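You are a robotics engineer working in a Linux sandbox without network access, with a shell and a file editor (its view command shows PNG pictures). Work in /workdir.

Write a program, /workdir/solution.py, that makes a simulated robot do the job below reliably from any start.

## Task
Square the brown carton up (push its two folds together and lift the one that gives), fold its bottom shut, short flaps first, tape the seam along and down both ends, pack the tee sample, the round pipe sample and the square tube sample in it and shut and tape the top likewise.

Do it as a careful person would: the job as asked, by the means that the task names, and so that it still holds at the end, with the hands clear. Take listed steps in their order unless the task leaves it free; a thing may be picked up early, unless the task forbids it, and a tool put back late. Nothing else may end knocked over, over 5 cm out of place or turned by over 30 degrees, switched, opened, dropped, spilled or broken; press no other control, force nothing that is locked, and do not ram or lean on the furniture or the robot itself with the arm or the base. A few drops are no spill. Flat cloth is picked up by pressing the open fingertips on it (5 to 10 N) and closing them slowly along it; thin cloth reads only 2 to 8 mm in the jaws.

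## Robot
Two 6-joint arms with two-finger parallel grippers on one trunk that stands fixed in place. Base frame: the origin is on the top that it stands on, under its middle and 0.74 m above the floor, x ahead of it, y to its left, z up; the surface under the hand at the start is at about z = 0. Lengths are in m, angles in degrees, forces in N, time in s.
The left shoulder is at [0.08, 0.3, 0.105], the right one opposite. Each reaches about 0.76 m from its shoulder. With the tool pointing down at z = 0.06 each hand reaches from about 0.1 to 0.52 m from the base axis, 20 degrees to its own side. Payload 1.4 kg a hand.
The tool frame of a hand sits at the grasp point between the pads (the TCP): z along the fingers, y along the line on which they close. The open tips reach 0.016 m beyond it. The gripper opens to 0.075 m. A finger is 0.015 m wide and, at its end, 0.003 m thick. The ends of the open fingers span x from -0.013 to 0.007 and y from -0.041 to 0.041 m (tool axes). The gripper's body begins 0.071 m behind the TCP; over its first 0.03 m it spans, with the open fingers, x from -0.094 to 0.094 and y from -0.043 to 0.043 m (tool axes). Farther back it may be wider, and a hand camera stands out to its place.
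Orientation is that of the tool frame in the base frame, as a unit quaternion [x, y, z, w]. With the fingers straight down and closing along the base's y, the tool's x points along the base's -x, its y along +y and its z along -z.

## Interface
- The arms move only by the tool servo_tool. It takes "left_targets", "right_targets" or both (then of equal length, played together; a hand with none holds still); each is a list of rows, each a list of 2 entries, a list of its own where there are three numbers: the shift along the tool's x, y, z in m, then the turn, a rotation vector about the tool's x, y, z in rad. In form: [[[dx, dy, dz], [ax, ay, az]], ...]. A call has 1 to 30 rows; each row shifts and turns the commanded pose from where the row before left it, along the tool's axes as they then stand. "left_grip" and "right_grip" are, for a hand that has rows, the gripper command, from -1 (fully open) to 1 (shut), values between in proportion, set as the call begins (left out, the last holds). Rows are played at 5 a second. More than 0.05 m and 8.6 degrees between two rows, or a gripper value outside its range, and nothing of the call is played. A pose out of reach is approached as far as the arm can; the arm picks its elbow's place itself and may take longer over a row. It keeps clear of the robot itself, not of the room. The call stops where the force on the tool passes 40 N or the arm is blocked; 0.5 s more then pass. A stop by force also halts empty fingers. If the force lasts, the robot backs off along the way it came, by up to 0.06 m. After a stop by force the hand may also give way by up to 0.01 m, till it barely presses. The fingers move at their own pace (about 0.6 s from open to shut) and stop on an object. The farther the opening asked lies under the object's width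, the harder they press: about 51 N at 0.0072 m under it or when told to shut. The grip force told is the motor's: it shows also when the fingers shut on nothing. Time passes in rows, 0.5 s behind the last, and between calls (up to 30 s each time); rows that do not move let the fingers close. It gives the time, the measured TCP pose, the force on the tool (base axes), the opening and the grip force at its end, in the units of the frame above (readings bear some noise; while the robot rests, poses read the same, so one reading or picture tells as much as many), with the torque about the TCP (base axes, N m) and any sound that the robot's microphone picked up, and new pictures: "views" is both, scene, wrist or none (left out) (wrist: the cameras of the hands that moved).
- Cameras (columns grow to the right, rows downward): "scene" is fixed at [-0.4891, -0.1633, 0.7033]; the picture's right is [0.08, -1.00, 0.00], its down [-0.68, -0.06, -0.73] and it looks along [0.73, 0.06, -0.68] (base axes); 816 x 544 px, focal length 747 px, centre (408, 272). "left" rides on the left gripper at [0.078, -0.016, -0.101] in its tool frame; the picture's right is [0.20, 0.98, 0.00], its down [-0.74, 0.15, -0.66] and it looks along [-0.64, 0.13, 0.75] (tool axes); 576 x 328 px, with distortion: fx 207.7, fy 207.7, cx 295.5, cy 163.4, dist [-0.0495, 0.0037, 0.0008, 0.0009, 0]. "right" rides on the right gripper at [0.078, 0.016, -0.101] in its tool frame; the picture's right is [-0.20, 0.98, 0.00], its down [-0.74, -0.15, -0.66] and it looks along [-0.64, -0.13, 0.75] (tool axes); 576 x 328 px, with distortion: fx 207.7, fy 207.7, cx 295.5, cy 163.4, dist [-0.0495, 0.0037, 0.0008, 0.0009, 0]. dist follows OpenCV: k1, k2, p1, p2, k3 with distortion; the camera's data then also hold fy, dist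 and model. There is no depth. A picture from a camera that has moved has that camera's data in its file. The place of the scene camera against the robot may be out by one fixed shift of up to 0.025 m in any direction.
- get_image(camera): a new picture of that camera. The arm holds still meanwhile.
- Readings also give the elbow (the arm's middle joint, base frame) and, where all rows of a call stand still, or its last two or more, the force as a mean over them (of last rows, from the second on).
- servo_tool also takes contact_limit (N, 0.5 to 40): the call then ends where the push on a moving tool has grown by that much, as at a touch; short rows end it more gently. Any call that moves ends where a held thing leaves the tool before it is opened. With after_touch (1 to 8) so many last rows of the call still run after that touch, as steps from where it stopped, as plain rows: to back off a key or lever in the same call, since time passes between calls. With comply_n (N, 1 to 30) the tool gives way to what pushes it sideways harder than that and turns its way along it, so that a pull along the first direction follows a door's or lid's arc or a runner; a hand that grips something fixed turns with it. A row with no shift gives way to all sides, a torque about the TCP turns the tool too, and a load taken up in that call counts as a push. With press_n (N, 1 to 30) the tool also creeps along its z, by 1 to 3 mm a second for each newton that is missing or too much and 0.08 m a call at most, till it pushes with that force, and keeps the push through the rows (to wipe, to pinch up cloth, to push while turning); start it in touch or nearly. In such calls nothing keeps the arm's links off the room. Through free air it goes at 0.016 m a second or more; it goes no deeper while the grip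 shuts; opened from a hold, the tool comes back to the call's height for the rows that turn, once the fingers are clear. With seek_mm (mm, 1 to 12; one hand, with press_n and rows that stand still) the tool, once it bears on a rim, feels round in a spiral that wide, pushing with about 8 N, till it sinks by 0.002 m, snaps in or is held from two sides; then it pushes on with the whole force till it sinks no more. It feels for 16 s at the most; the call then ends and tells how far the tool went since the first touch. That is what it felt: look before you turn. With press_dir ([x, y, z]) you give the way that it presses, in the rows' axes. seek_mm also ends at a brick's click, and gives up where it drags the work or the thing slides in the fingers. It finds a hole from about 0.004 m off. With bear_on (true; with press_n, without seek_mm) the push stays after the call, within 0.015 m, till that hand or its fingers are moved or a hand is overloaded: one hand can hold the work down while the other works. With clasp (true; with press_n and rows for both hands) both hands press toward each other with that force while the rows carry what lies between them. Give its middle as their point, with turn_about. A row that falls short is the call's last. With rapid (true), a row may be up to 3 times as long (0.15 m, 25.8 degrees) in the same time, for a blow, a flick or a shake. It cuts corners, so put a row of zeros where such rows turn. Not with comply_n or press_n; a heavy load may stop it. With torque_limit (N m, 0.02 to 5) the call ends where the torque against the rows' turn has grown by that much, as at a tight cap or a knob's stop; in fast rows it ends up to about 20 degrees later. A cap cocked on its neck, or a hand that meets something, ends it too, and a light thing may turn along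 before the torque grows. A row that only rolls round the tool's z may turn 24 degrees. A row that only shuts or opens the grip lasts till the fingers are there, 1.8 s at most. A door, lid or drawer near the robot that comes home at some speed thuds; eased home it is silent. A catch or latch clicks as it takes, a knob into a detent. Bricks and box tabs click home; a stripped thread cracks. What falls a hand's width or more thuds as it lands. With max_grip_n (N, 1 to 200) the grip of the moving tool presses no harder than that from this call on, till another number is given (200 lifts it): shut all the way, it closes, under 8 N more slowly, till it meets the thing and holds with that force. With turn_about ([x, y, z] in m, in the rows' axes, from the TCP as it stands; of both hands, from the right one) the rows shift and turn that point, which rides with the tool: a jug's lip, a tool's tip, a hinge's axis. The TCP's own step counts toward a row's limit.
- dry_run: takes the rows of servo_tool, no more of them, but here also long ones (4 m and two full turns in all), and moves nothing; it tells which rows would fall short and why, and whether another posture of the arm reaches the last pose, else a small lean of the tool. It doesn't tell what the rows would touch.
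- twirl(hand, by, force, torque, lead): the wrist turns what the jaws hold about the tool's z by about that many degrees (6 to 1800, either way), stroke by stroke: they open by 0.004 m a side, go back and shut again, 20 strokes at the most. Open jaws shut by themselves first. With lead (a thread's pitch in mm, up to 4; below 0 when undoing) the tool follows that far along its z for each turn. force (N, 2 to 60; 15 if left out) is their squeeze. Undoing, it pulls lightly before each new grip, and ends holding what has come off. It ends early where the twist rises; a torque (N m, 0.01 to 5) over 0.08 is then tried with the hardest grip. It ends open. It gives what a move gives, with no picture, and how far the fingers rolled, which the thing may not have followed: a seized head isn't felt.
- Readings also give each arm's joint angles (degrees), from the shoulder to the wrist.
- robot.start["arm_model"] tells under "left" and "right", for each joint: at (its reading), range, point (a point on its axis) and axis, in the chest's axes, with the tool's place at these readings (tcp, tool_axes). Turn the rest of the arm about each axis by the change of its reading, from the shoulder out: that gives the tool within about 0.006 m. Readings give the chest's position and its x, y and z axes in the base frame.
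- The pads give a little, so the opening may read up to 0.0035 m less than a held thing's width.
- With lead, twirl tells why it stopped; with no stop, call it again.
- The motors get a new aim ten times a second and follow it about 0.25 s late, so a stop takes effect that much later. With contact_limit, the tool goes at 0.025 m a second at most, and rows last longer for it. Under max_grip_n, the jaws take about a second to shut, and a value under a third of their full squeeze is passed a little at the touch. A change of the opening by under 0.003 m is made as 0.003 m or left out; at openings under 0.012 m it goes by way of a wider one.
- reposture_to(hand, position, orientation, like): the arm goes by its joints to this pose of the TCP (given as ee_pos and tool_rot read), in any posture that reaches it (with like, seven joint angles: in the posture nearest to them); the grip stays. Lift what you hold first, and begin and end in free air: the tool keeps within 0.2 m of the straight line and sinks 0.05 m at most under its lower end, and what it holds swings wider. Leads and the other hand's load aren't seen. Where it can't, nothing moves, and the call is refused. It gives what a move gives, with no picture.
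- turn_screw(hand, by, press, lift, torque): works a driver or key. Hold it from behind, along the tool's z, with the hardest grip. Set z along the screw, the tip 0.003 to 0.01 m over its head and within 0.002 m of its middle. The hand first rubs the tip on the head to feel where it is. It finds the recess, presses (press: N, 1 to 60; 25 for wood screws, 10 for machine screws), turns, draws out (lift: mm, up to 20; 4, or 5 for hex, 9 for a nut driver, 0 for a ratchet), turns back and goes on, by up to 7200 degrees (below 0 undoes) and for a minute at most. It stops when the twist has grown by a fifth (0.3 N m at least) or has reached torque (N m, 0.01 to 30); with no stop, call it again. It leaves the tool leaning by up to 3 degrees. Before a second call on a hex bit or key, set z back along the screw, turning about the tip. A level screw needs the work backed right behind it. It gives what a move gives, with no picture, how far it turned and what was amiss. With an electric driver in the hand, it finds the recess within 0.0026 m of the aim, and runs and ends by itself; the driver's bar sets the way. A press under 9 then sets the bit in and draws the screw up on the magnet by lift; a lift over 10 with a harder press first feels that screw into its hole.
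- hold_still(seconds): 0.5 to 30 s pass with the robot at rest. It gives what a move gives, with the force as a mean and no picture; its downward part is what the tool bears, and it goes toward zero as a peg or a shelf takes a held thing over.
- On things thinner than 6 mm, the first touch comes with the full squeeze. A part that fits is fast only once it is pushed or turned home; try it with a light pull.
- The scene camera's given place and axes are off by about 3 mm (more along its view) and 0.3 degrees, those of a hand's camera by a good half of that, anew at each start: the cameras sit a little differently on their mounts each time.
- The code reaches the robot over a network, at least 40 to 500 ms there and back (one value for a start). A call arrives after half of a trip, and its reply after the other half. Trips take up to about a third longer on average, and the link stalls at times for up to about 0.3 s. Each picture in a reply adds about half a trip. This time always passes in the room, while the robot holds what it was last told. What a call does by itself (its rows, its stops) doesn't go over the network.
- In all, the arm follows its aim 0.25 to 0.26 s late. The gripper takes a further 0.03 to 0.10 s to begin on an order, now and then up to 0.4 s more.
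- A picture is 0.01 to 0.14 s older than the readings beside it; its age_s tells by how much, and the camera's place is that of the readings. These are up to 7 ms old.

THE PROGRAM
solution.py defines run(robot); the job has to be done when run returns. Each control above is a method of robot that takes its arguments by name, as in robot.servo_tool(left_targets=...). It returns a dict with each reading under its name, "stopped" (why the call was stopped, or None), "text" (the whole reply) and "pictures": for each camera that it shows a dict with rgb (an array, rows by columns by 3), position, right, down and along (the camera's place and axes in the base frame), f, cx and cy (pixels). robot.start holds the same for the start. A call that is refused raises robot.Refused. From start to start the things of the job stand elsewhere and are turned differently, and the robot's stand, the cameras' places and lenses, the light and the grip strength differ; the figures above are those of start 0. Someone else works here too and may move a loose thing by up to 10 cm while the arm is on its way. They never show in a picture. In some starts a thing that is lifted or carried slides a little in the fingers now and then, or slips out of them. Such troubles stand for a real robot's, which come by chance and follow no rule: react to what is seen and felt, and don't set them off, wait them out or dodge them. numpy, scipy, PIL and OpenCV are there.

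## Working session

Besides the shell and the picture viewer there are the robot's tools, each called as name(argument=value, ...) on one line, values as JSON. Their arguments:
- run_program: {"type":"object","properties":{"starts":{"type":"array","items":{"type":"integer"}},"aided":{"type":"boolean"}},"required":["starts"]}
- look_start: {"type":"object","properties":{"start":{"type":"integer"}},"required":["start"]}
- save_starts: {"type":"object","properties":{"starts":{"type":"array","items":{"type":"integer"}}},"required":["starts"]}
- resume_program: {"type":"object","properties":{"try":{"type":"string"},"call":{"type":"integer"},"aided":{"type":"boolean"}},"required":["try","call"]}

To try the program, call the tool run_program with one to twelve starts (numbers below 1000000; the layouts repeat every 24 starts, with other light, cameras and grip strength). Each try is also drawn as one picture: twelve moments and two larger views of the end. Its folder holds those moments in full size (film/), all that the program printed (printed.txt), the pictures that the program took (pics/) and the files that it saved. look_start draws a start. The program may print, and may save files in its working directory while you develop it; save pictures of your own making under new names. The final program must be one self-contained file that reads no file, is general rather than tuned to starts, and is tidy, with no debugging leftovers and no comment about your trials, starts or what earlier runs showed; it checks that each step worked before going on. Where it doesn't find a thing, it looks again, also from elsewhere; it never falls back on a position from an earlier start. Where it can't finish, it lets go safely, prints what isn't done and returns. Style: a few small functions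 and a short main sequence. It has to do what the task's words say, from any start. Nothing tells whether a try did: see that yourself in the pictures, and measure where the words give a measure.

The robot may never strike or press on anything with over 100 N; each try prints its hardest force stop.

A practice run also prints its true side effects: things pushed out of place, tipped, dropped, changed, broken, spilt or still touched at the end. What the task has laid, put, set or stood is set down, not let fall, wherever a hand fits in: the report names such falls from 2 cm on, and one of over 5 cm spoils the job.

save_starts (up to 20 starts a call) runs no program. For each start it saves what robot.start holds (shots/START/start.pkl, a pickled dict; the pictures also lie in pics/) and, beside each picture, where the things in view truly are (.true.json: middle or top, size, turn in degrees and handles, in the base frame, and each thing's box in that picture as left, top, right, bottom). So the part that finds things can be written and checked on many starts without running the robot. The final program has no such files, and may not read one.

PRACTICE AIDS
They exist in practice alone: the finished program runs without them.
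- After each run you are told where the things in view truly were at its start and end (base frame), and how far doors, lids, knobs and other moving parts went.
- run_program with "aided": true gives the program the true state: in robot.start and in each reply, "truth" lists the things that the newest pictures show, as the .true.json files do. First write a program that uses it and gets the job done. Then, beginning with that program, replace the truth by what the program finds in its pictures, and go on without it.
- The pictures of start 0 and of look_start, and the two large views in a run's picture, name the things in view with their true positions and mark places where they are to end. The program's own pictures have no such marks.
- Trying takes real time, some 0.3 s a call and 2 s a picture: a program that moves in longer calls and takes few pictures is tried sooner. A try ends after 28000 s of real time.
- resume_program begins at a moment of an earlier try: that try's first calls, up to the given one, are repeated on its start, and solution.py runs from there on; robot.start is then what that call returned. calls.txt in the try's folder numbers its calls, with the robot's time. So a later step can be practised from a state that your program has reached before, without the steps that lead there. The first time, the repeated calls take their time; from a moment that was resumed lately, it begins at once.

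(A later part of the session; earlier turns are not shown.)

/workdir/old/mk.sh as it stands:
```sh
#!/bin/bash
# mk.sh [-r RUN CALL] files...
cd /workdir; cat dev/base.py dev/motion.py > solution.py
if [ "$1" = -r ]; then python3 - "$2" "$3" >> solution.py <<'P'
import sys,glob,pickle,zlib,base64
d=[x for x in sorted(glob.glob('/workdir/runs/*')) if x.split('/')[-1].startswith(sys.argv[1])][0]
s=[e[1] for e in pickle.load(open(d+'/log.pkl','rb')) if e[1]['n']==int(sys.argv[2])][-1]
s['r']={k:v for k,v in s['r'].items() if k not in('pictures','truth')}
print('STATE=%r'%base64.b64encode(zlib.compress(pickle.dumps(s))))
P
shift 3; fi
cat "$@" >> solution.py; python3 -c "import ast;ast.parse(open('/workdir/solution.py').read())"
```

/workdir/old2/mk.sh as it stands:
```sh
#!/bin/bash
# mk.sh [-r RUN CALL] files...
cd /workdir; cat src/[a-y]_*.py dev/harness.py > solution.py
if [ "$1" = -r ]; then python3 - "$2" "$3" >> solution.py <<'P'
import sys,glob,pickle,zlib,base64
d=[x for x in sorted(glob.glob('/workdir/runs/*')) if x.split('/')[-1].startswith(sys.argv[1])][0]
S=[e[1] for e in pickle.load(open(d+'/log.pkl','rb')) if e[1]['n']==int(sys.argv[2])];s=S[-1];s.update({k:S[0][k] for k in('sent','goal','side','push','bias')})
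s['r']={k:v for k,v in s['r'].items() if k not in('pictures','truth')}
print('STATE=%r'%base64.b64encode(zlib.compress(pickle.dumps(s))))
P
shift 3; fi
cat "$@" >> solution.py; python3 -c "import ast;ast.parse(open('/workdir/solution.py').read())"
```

```bash
cd /workdir && ls && wc -l src/*.py dev/*.py | tail -80 && cat mk.sh
```

```text
dev
mk.sh
old
old2
pics
runs
shots
solution.py
src
start0
viz
   276 src/a_geo.py
   200 src/b_see.py
   288 src/c_bot.py
   164 src/d_things.py
   120 src/e_survey.py
   162 src/f_handle.py
   218 src/g_square.py
   100 dev/base.py
    32 dev/cal.py
    12 dev/cal2.py
    39 dev/cal3.py
    19 dev/cart.py
     9 dev/crop.py
    29 dev/fitcol.py
    23 dev/fitcol2.py
    12 dev/gun.py
    14 dev/gun2.py
    13 dev/gunhist.py
    36 dev/gunplan.py
   107 dev/harness.py
     8 dev/hist.py
     2 dev/j1.py
    12 dev/j2.py
    22 dev/kin.py
    16 dev/last.py
    25 dev/lib.py
    41 dev/mock.py
    17 dev/mock_more.py
    18 dev/mont.py
   137 dev/motion.py
    13 dev/off.py
    21 dev/p1.py
    11 dev/p10.py
    26 dev/p11.py
    27 dev/p12.py
    10 dev/p13.py
    10 dev/p14.py
    21 dev/p15.py
    27 dev/p16.py
    20 dev/p17.py
     2 dev/p18.py
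    26 dev/p19.py
    28 dev/p2.py
    13 dev/p20.py
    24 dev/p21.py
    30 dev/p22.py
    31 dev/p23.py
    38 dev/p24.py
    31 dev/p25.py
    21 dev/p26.py
    20 dev/p27.py
    17 dev/p28.py
    24 dev/p29.py
    22 dev/p3.py
    40 dev/p30.py
    24 dev/p31.py
    19 dev/p32.py
    31 dev/p4.py
    17 dev/p5.py
    16 dev/p6.py
    13 dev/p7.py
    12 dev/p8.py
    28 dev/p9.py
     6 dev/rect.py
     5 dev/sub.py
    25 dev/t.py
     7 dev/t1.py
    57 dev/tools.py
    29 dev/up.py
    24 dev/vis.py
  3037 total
#!/bin/bash
# mk.sh [-r RUN MARK] files...   (RUN = prefix of run dirs; states of all its starts are embedded)
cd /workdir; cat src/[a-y]_*.py dev/harness.py > solution.py
if [ "$1" = -r ]; then python3 - "$2" "$3" >> solution.py <<'P'
import sys,glob,pickle,zlib,base64
o=[]
for d in sorted(x for p in sys.argv[1].split(',') for x in glob.glob('/workdir/runs/'+p+'*')):
    s=pickle.load(open(d+'/log.pkl','rb'))['marks'].get(sys.argv[2])
    if s: o.append(base64.b64encode(zlib.compress(pickle.dumps(s))));print(d.split('/')[-1],'call',s['n'],file=sys.stderr)
print('STATES=%r'%o)
P
shift 3; fi
cat "$@" >> solution.py; python3 -c "import ast;ast.parse(open('/workdir/solution.py').read())"
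```

```bash
cd /workdir && cat src/a_geo.py src/c_bot.py
```

```text
"""Square a flat carton up, shut and tape its bottom, pack three samples, shut and tape its top."""
from contextlib import suppress
from copy import copy

import cv2
import numpy as np
from scipy.linalg import block_diag
from scipy.spatial import ConvexHull
from scipy.spatial.transform import Rotation

rad, deg, norm = np.radians, np.degrees, np.linalg.norm


class Trouble(Exception):
    """A step did not work."""


class Blocked(Trouble):
    """A hand cannot get where it should; nothing has moved."""


# ---------------------------------------------------------------- geometry (m, degrees, 4x4 poses)

def V(*a):
    return np.stack(np.broadcast_arrays(*a), -1).astype(float)


def unit(v):
    return np.asarray(v, float) / norm(v)


def wrap(a, period=360):
    return (a + period / 2) % period - period / 2


def turn(axis, angle):
    i, j = (axis + 1) % 3, (axis + 2) % 3
    M = np.zeros(np.shape(angle) + (3, 3))
    M[..., axis, axis] = 1
    M[..., i, i] = M[..., j, j] = np.cos(rad(angle))
    M[..., j, i] = np.sin(rad(angle))
    M[..., i, j] = -M[..., j, i]
    return M


def rx(a):
    return turn(0, a)


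def ry(a):
    return turn(1, a)


def rz(a):
    return turn(2, a)


def rot(v):
    return Rotation.from_rotvec(v).as_matrix()


def rotvec(M):
    return Rotation.from_matrix(M).as_rotvec()


def T(p=(0, 0, 0), axes=np.eye(3)):
    M = np.zeros(np.broadcast_shapes(np.shape(p)[:-1], np.shape(axes)[:-2]) + (4, 4))
    M[..., :3, :3], M[..., :3, 3], M[..., 3, 3] = axes, p, 1
    return M


def inv(M):
    return np.linalg.inv(M)


def xf(M, P):
    """Points P, given in the frame (or frames) M, in the outer frame."""
    P = np.asarray(P, float)
    return P @ np.swapaxes(M[..., :3, :3], -1, -2) + (M[..., None, :3, 3] if P.ndim > 1 else M[..., :3, 3])


def shift(M, d):
    return T(d) @ M


def frame(z, x):
    z = unit(z)
    x = unit(np.asarray(x, float) - z * (z @ np.asarray(x, float)))
    return np.stack([x, np.cross(z, x), z], 1)


def flat(x, y, yaw, z=0):
    return T(V(x, y, z), rz(yaw))


def yaw_of(M):
    return deg(np.arctan2(M[1, 0], M[0, 0]))


def lerp(A, B, t):
    return T(A[:3, 3] + (B[:3, 3] - A[:3, 3]) * t, A[:3, :3] @ rot(rotvec(A[:3, :3].T @ B[:3, :3]) * t))


def dist(A, B):
    return norm(A[:3, 3] - B[:3, 3]), deg(norm(rotvec(A[:3, :3].T @ B[:3, :3])))


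def line(A, B, step=.03, angle=7):
    d, a = dist(A, B)
    n = max(1, int(np.ceil(max(d / step, a / angle))))
    return [lerp(A, B, (i + 1) / n) for i in range(n)]


def to_segment(P, A, B):
    d = (B - A)[..., None, :]
    P = P - A[..., None, :]
    t = np.clip((P * d).sum(-1) / (d * d).sum(-1), 0, 1)
    return norm(P - t[..., None] * d, axis=-1)


def solid(M, normals, offsets):
    """A convex obstacle: its outward normals and their offsets."""
    N = np.asarray(normals, float) @ M[:3, :3].T
    return N, np.asarray(offsets, float) + N @ M[:3, 3]


def box(M, lo, hi):
    return solid(M, np.vstack([np.eye(3), -np.eye(3)]), np.r_[hi, -np.asarray(lo)])


def outside(P, radii, solids):
    """How far the balls P stay outside the solids."""
    gaps = [((P @ N.T - d).max(-1) - radii).min(-1) for N, d in solids]
    return np.min(gaps + [np.ones(P.shape[:-2])], 0)


def grid(*axes):
    return np.array(np.meshgrid(*axes), float).reshape(len(axes), -1).T


def optimise(score, middle, span, step, count):
    """The numbers within the span around the middle for which score(*numbers) is highest."""
    rng = np.random.default_rng(0)
    tries = middle + np.vstack([0 * span, rng.uniform(-1, 1, (count, len(span))) * span])
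    for size in (.8, .55, .35, .2, .1, 0):
        best = tries[np.argsort(-score(*tries.T))[:30]]
        tries = np.vstack([best, np.repeat(best, 12, 0) + rng.normal(size=(12 * len(best), len(span))) * step * size])
        tries = np.clip(tries, middle - span, middle + span)
    return tries[0]


def choose(room, usual, span, enough=.025):
    """Numbers near the usual ones for which room(*numbers) is enough, or else as large as can be."""
    usual, span = V(*usual), V(*span)
    return optimise(lambda *x: np.minimum(room(*x), enough) - .008 * norm((V(*x) - usual) / span, axis=-1),
                    usual, span, span / 3, 800)


# ---------------------------------------------------------------- the arms

L, R = 'left', 'right'
OTHER = {L: R, R: L}
BUILT = {L: V(.06, .3, .105), R: V(.06, -.3, .105)}
BASE = dict(BUILT)                              # where the arms stand by the latest pictures
LO = {L: V(-173, -88, 2, -88, -88, -118), R: V(-148, -88, 2, -88, -88, -118)}
HI = {L: V(148, 118, 175, 88, 88, 118), R: V(173, 118, 175, 88, 88, 118)}
UPPER, FORE, BEND, LINK = .264, np.hypot(.245, .06), deg(np.arctan2(.06, .245)), .074
FLANGE, REACH = ry(90), V(.044, 0, .1663)
SLACK = V(.42, .45, .9, .95, .75, .85)          # how far friction leaves each joint behind its aim
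STIFF = V(80, 80, 80, 10, 10, 10)               # N m per rad
BIAS = V(3, 3, 3, 12, 12, 6)                    # the most by which a joint's aim is corrected
END = V(.002, 0, .016)                          # the end of the shut fingers
TIP = T(-END)
X, Y, Z = np.eye(3)


def pointing(head, pitch, roll=0):
    """Axes of a tool that points toward head and down by pitch; unrolled, its camera is underneath."""
    return rz(head) @ ry(pitch) @ rx(roll) @ FLANGE


def tip(S, p, *angles):
    """The tool pose that has the fingers' end at p, pointing so, in the frame S."""
    return S @ T(p, pointing(*angles)) @ TIP


def chain(h, q):
    """Tool pose and shoulder, elbow and the two wrist points, for one or many sets of joint angles."""
    q1, q2, q3, q4, q5, q6 = np.moveaxis(q, -1, 0)
    A = rz(q1)
    B = A @ ry(q2 + q3 + q4 - 90)
    s = BASE[h] + A[..., 0] * .02
    e = s + (A @ ry(q2))[..., 2] * UPPER
    w = e + (A @ ry(q2 + q3 - BEND))[..., 2] * FORE
    c = w + B[..., 0] * LINK
    axes = B @ rz(-q5) @ rx(q6) @ FLANGE
    return T(c + axes @ REACH, axes), s, e, w, c


def fk(h, q):
    return chain(h, np.asarray(q, float))[0]


def ik(h, M):
    """Joint angles for one or many tool poses, and how far they stay within the limits."""
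    M = np.asarray(M)
    c = M[..., :3, 3] - M[..., :3, :3] @ REACH - BASE[h]
    q1 = deg(np.arctan2(c[..., 1], c[..., 0]))
    A = rz(-q1) @ M[..., :3, :3] @ FLANGE.T
    q5 = -deg(np.arcsin(np.clip(A[..., 1, 0], -1, 1)))
    pitch = wrap(deg(np.arctan2(-A[..., 2, 0], A[..., 0, 0])) - 60) + 60
    A = rz(q5) @ ry(-pitch) @ A
    out = np.hypot(c[..., 0], c[..., 1]) - .02 - LINK * np.cos(rad(pitch))
    up = c[..., 2] + LINK * np.sin(rad(pitch))
    span = np.hypot(out, up)
    g = np.arccos(np.clip((span ** 2 - UPPER ** 2 - FORE ** 2) / (2 * UPPER * FORE), -1, 1))
    q2 = deg(np.arctan2(out, up) - np.arctan2(FORE * np.sin(g), UPPER + FORE * np.cos(g)))
    q3 = deg(g) + BEND
    q = np.stack([q1, q2, q3, pitch + 90 - q2 - q3, q5, deg(np.arctan2(A[..., 2, 1], A[..., 1, 1]))], -1)
    return q, np.minimum(np.minimum(q - LO[h], HI[h] - q).min(-1), (UPPER + FORE - span) * 1000)


def jacobian(h, q):
    M, s, e, w, c = chain(h, q)
    side = rz(q[..., 0])[..., 1]
    axes, points = (np.stack(np.broadcast_arrays(*rows), -1) for rows in (
        (Z, side, side, side, np.cross(side, c - w) / LINK, M[..., :3, 2]), (BASE[h], s, e, w, c, c)))
    return np.concatenate([np.cross(axes, M[..., :3, 3:] - points, axis=-2), axes], -2)


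def lead(h, q, force, at=END):
    """By how much the joints must be aimed beyond q to exert the force at this point of the tool."""
    force, arm = np.broadcast_arrays(force, fk(h, q)[..., :3, :3] @ at)
    wrench = np.concatenate([force, np.cross(arm, force)], -1)
    return deg((wrench[..., None] * jacobian(h, q)).sum(-2) / STIFF)


def joint_line(h, a, b):
    """Tool poses along a straight line of the joints."""
    probe = fk(h, np.linspace(a, b, 21))
    n = 20 * max(max(d / .04, t / 7.5) for d, t in map(dist, probe, probe[1:]))
    return list(fk(h, np.linspace(a, b, int(n) + 3))[1:])


def hand_balls(h, gap):
    """Centres and radii of balls that fill the hand, the two fingertips first."""
    g, k = gap / 2, .016 if h == R else -.016
    half = [(0, g, .004, .011), (-.018, g + .005, -.04, .026), (-.06, .025, -.074, .035)]
    return np.array([(x, y * side, z, r) for x, y, z, r in half for side in (1, -1)]
                    + [(.08, k, -.11, .024), (.03, 0, -.1, .02), (-.044, 0, -.14, .04)])


def skim(h, axes, normal):
    """By how many degrees the shut hand stands off a face with this normal that its fingertips touch."""
    k = .016 if h == R else -.016
    corners = np.vstack([grid([.007, -.06], [-.027, .027], [-.052]), grid([-.094], [-.043, .043], [-.065]),
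                         grid([.1], [k - .022, k + .022], [-.1])]) - END
    return deg(np.arcsin(((corners / norm(corners, axis=1)[:, None]) @ np.swapaxes(axes, -1, -2) @ normal).min(-1)))


def arm_balls(h, q, hand):
    """Centres and radii of balls that fill the hand (first) and the arm, with shoulder and elbow."""
    M, s, e, w, c = chain(h, q)
    links = [c, w] + [e + (w - e) * t for t in np.arange(0, 1, .17)] + [s + (e - s) * t for t in (.2, .45, .7)]
    P = np.concatenate([xf(M, hand[:, :3]), np.stack(links, -2)], -2)
    return P, np.r_[hand[:, 3], .042, .042, [.035] * 9], s, e


def stand():
    """Ends and radii of the camera post and of the feet of the arms."""
    return {'foot': (0 * Z, .055 * Z, .048), 'pole': (.1 * Z, V(-.195, 0, .6), .035),
            **{h: (p - .105 * Z, p - .015 * Z, .065) for h, p in BASE.items()}}


def off_stand(P, radii):
    return {k: to_segment(P, a, b) - r - radii for k, (a, b, r) in stand().items()}


# ---------------------------------------------------------------- moving

class Bot:
    """Moves the two soft arms, allowing for their friction, their misreadings and the forces that they are to exert."""

    def __init__(self, robot):
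        self.robot, self.now = robot, robot.start
        BASE.update(BUILT)
        self.fix, self.tints, ties = 0 * DOUBT, {}, np.diag(DOUBT)
        for h in BASE:                                   # the misreadings cancel where the hands begin
            i = SLOT[h]
            ties[i + 6:i + 9, i:i + 6] = -jacobian(h, self.read_joints(h))[:3] * rad(DOUBT[i:i + 6])
        self.doubt = ties @ ties.T
        self.sent = {h: self.reading(h) for h in BASE}   # as commanded
        self.goal = {h: self.pose(h) for h in BASE}      # as meant
        self.side = {h: np.zeros(6) for h in BASE}       # which way each joint went last
        self.bias = {h: np.zeros(6) for h in BASE}
        self.push = {h: [] for h in BASE}                # (force, its point in the tool frame)
        self.load = {h: np.zeros((0, 4)) for h in BASE}  # balls that fill what the hand holds
        self.solids = {}

    def call(self, control, **args):
        try:
            reply = getattr(self.robot, control)(**args)
        except self.robot.Refused as why:
            raise Trouble(f'refused: {why}')
        if control not in ('get_image', 'dry_run'):
            self.now = reply
        return reply

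    def reading(self, h):
        return T(self.now[h + '_ee_pos'], Rotation.from_quat(self.now[h + '_tool_rot']).as_matrix())

    def offsets(self, h):
        return self.fix[SLOT[h]:][:6]

    def read_joints(self, h):
        return ik(h, shift(self.reading(h), BASE[h] - BUILT[h]))[0]

    def joints(self, h):
        return self.read_joints(h) + self.offsets(h)

    def pose(self, h):
        return fk(h, self.joints(h))

    def gap(self, h):
        return self.now[h + '_finger_gap']

    def view(self, name, picture):
        self.tints[name] = max(self.tints.get(name, (-1, 1)), white_balance(picture), key=lambda tint: tint[0])
        arm = (self.reading(name), self.read_joints(name)) if name in BASE else ()
        view = View(name, picture, self.tints[name][1], *arm)
        view.pose = view.camera(self.fix)
        balls = [[(*p, r + .006) for p in np.linspace(a, b, 16)] for a, b, r in stand().values()]
        balls.append([(-.2, 0, .64, .09)])
        for h in BASE:
            P, r, _, _ = self.balls(h, self.joints(h))
            balls.append(np.c_[P, r + .012][np.r_[9:len(r) - 11, -9:0] if h == name else slice(None)])
        view.mask(np.vstack(balls), self.gap(name) if name in BASE else 0)
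        return view

    def look(self, *cameras):
        return [self.view(c, self.call('get_image', camera=c)['pictures'][c]) for c in cameras or SLOT]

    def align(self, views):
        for view in views:
            view.pose = view.camera(self.fix)

    def correct(self, fix, doubt):
        """Takes over a better guess at the misreadings."""
        for h in BASE:
            q = ik(h, self.goal[h])[0] + fix[SLOT[h]:][:6] - self.offsets(h)
            BASE[h] = BUILT[h] + fix[SLOT[h] + 6:][:3]
            self.goal[h] = fk(h, q)
        self.fix, self.doubt = fix, doubt + np.diag(DOUBT ** 2) * .001

    def leads(self, h, path):
        """Joint angles along the path, and how far beyond them to aim against friction and for the hand's push."""
        joints, margin = ik(h, [self.goal[h]] + path)
        if margin[1:].min() < -2:
            raise Blocked(f'the {h} hand cannot reach there')
        sides = [self.side[h]]
        for step in np.diff(joints, axis=0):
            sides.append(np.clip(sides[-1] + step / .2, -1, 1))
        self.side[h], q = sides[-1], joints[1:]
        return q, SLACK * sides[1:] + self.bias[h] + sum(lead(h, q, *push) for push in self.push[h])

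    def rows(self, aims):
        """The arguments that take the hands through these poses."""
        return {h + '_targets': [[D[:3, 3].tolist(), rotvec(D[:3, :3]).tolist()]
                                 for D in inv([self.sent[h], *poses[:-1]]) @ poses] for h, poses in aims.items()}

    def aims(self, paths):
        """What to command for the paths, leading them by less where the robot would not allow it."""
        plan = {h: self.leads(h, path) for h, path in paths.items()}
        roomy = min(self.own_room(h, q + ahead).min() for h, (q, ahead) in plan.items()) > .015
        for share in (1, .85, .7, .5, .3):
            aims = {h: shift(fk(h, np.clip(q + ahead * share - self.offsets(h), LO[h], HI[h])), BUILT[h] - BASE[h])
                    for h, (q, ahead) in plan.items()}
            some = {h: poses[::-1 - len(poses) // 30][::-1] for h, poses in aims.items()}
            if roomy or 'short by' not in self.call('dry_run', **self.rows(some))['text']:
                return aims
        raise Blocked('the arms would meet the robot')

    def play(self, paths, grips=()):
        """Plays a list of poses for one hand or both."""
        n = max(map(len, paths.values()))
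        aims = self.aims({h: list(p) + [p[-1]] * (n - len(p)) for h, p in paths.items()})
        poses = {h: [self.sent[h]] for h in paths}
        for i in range(n):
            k = max(len(line(poses[h][-1], aims[h][i], .048, 8.3)) for h in paths)
            for h, done in poses.items():
                done += [lerp(done[-1], aims[h][i], (j + 1) / k) for j in range(k)]
        self.goal.update({h: path[-1] for h, path in paths.items()})
        for i in range(1, len(poses[h]), 30):
            part = {h: poses[h][i:i + 30] for h in paths}
            reply = self.call('servo_tool', **self.rows(part), **{h + '_grip': g for h, g in dict(grips).items()})
            self.sent.update({h: part[h][-1] for h in paths})
            if reply['stopped'] or 'approached as far' in reply['text']:
                for h in paths:
                    self.resume(h)
                raise Trouble(f"a move was stopped: {reply['stopped']}")

    def resume(self, h):
        """Starts afresh from where the hand is, after a call that ended early."""
        self.relax(h)
        self.sent[h], self.goal[h] = self.reading(h), self.pose(h)
        self.call('reposture_to', hand=h, position=self.now[h + '_ee_pos'], orientation=self.now[h + '_tool_rot'])

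    def move(self, h, goal, step=.03, wait=0, grip=None):
        self.play({h: line(self.goal[h], goal, step) + [goal] * wait}, {} if grip is None else {h: grip})

    def moves(self, goals, step=.03):
        self.play({h: line(self.goal[h], goal, step) for h, goal in goals.items()})

    def nudge(self, h, d, step=.03):
        self.move(h, shift(self.goal[h], d), step)

    def hold(self, rows=3):
        """Both hands stay, with whatever push they have been given."""
        self.play({h: [self.goal[h]] * rows for h in BASE})

    def grip(self, h, value):
        self.move(h, self.goal[h], wait=3, grip=value)

    def press(self, h, force, at=END):
        self.push[h] = [(force, at)]
        self.move(h, self.goal[h], wait=2)

    def lag(self, h):
        return ik(h, self.goal[h])[0] - self.joints(h)

    def settle(self, *hands):
        """Takes out what is left between the goals and the readings."""
        for _ in range(3):
            hands = [h for h in hands if (V(*dist(self.pose(h), self.goal[h])) > (.0012, 1)).any()]
            for h in hands:
                off = abs(self.lag(h)) > .12
                self.side[h][off] = np.sign(self.lag(h)[off])
                self.bias[h][off] += .8 * self.lag(h)[off]
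            if hands:
                self.play({h: [self.goal[h]] for h in hands})

    def steer(self, paths, grips=()):
        """Plays the paths against some load, and makes up in later moves for what the hands trail."""
        self.play(paths, grips)
        for h in paths:
            self.bias[h] = np.clip(self.bias[h] + .7 * self.lag(h), -BIAS, BIAS)

    def follow(self, paths, within=.005, tries=4):
        """Steers along the paths and keeps pushing till the hands have got to their ends."""
        for _ in range(tries):
            self.steer(paths)
            if all(dist(self.pose(h), self.goal[h])[0] < within for h in paths):
                return True
            paths = {h: [self.goal[h]] for h in paths}
        return False

    def relax(self, *hands):
        for h in hands:
            self.push[h], self.bias[h] = [], np.zeros(6)

    def touch(self, h, goal, early=.008, far=.02):
        """Creeps to the goal and on until something holds the hand back; gives the pose there."""
        way = unit(goal[:3, 3] - self.goal[h][:3, 3])
        self.move(h, shift(goal, -way * early), .008)
        least = np.inf
        for _ in range(int((early + far) / .004) + 1):
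            lag = (self.goal[h] - self.pose(h))[:3, 3] @ way
            least = min(least, lag)
            if lag - least > .005:
                break
            self.nudge(h, way * .004, .002)
        return self.pose(h)

    def balls(self, h, q, gap=None):
        return arm_balls(h, q, np.vstack([hand_balls(h, self.gap(h) if gap is None else gap), self.load[h]]))

    def obstacles(self, skip=()):
        return [part for name, parts in self.solids.items() if name not in skip for part in parts]

    def own_room(self, h, q, gap=None, alone=False):
        """How far the arm stays from the robot itself at one or many sets of joint angles."""
        P, r, s, e = self.balls(h, q, gap)
        fixed = off_stand(P, r)
        own = np.minimum(fixed.pop(h), to_segment(P, s, e) - .039 - r)[..., :-11]
        gaps = [g.min(-1) for g in fixed.values()] + [own.min(-1) - .005]
        if not alone:
            Q, t, _, _ = self.balls(OTHER[h], ik(OTHER[h], self.goal[OTHER[h]])[0], gap)
            gaps.append((norm(P[..., None, :] - Q, axis=-1) - r[:, None] - t).min((-1, -2)) - .015)
        return np.min(gaps, 0)

    def room(self, h, q, skip=(), gap=None, more=(), tips=0):
        """How much room the arm has all round; tips is added to that of the fingertips and under what they hold."""
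        P, r, _, _ = self.balls(h, q, gap)
        r[:2] -= tips
        things = outside(P, r, self.obstacles(skip) + list(more))
        r[9:-11] -= 2 * tips
        return np.min([self.own_room(h, q, gap, 'arm' in skip), things, (P[..., 2] - r).min(-1) + .008], 0)

    def fit(self, h, poses, skip=(), gap=0, more=(), force=None):
        """How well the arm fits at all of these tool poses, also while it exerts the force: above 0 where it does."""
        q, margin = ik(h, np.stack(np.broadcast_arrays(*poses), -3))
        gaps = [(margin - 3) / 400, self.room(h, q, skip, gap, more, .03)]
        if force is not None:
            q = q + lead(h, q, force[..., None, :])
            gaps += [self.own_room(h, q, gap, True) + .01, (np.minimum(q - LO[h], HI[h] - q).min(-1) + 3) / 400]
        return np.min(gaps, 0).min(-1)

    def route(self, h, a, z):
        """Joint angles to pass on a free way from a to z."""
        ends = [(self.room(h, q), fk(h, q)[:3, 3]) for q in (a, z)]

        def free(u, v, need):
            q = np.linspace(u, v, 30)
            M, _, _, _, c = chain(h, q)
            for room, p in ends:
                need = np.minimum(need, room - .003 + .2 * norm(M[..., :3, 3] - p, axis=-1))
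            outward = ((c - BASE[h]) * rz(q[..., 0])[..., 0]).sum(-1)
            return ((self.room(h, q) > need) & (outward > .05) & (q[..., 2] > 20)).all(0)

        if free(a, z, .03):
            return [z]
        rng, weight = np.random.default_rng(0), V(1.5, 1.5, 1, .6, .5, .4)
        for need, spread in ((.035, .8), (.03, 1.3), (.022, 1), (.015, 1.5), (.008, 1), (.002, .6)):
            via = a + (z - a) * rng.choice([0, .3, .5, .7, 1], (1500, 1))
            via += (rng.normal(size=via.shape) * 22 + V(0, -12, -6, 0, 0, 0)) * spread * rng.uniform(.2, 1, (1500, 1))
            via = np.clip(via, LO[h] + 8, HI[h] - 8)
            via = via[self.room(h, via) > need][:250]
            first, last = via[free(via * 0 + a, via, need)], via[free(via, via * 0 + z, need)]
            u, v = np.repeat(first, len(last), 0), np.tile(last, (len(first), 1))
            cost = sum(norm(d * weight, axis=-1) for d in (u - a, v - u, z - v))
            for batch in np.array_split(np.argsort(cost)[:600], 6) if len(cost) > 5 else ():
                good = batch[free(u[batch], v[batch], need)]
                if len(good):
                    return [u[good[0]], v[good[0]], z]
        raise Blocked(f'no free way for the {h} hand')

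    def travel(self, h, goal, grip=None):
        """Goes to the goal by a way that keeps clear of everything known."""
        a, (z, margin) = ik(h, self.goal[h])[0], ik(h, goal)
        if margin < 0:
            raise Blocked(f'the {h} hand cannot reach there')
        way = [a] + self.route(h, a, z)
        self.bias[h] *= 0
        path = [M for u, v in zip(way, way[1:]) for M in joint_line(h, u, v)]
        self.play({h: path + [goal]}, {} if grip is None else {h: grip})

    def peer(self, h, target, way, distance=.3, roll=0):
        """Brings the hand's camera to look at the target, about along the way."""
        k = .016 if h == R else -.016

        def pose(head, pitch, roll, d):
            A = pointing(head, pitch, roll)
            ray = A @ unit((-.45, -k * 8, .88))
            return T(target - ray * d[..., None] - A @ V(.078, k, -.101), A), ray

        def room(*x):
            M, ray = pose(*x)
            q = ik(h, M)[0]
            compact = np.minimum(q[:, 2] - 35, 150 - q[:, 2]) / 400
            out = norm((xf(M, -REACH) - BASE[h])[:, :2], axis=-1) - .08
            return np.min([self.fit(h, [M], gap=None), compact, out, 0 * out + .05], 0) + .05 * (ray @ unit(way) - 1)

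        x = choose(room, (deg(np.arctan2(*(target - BASE[h])[1::-1])), 60, roll, distance), (120, 70, 120, .1), .05)
        self.travel(h, pose(*x)[0], grip=1 if not len(self.load[h]) else None)
```

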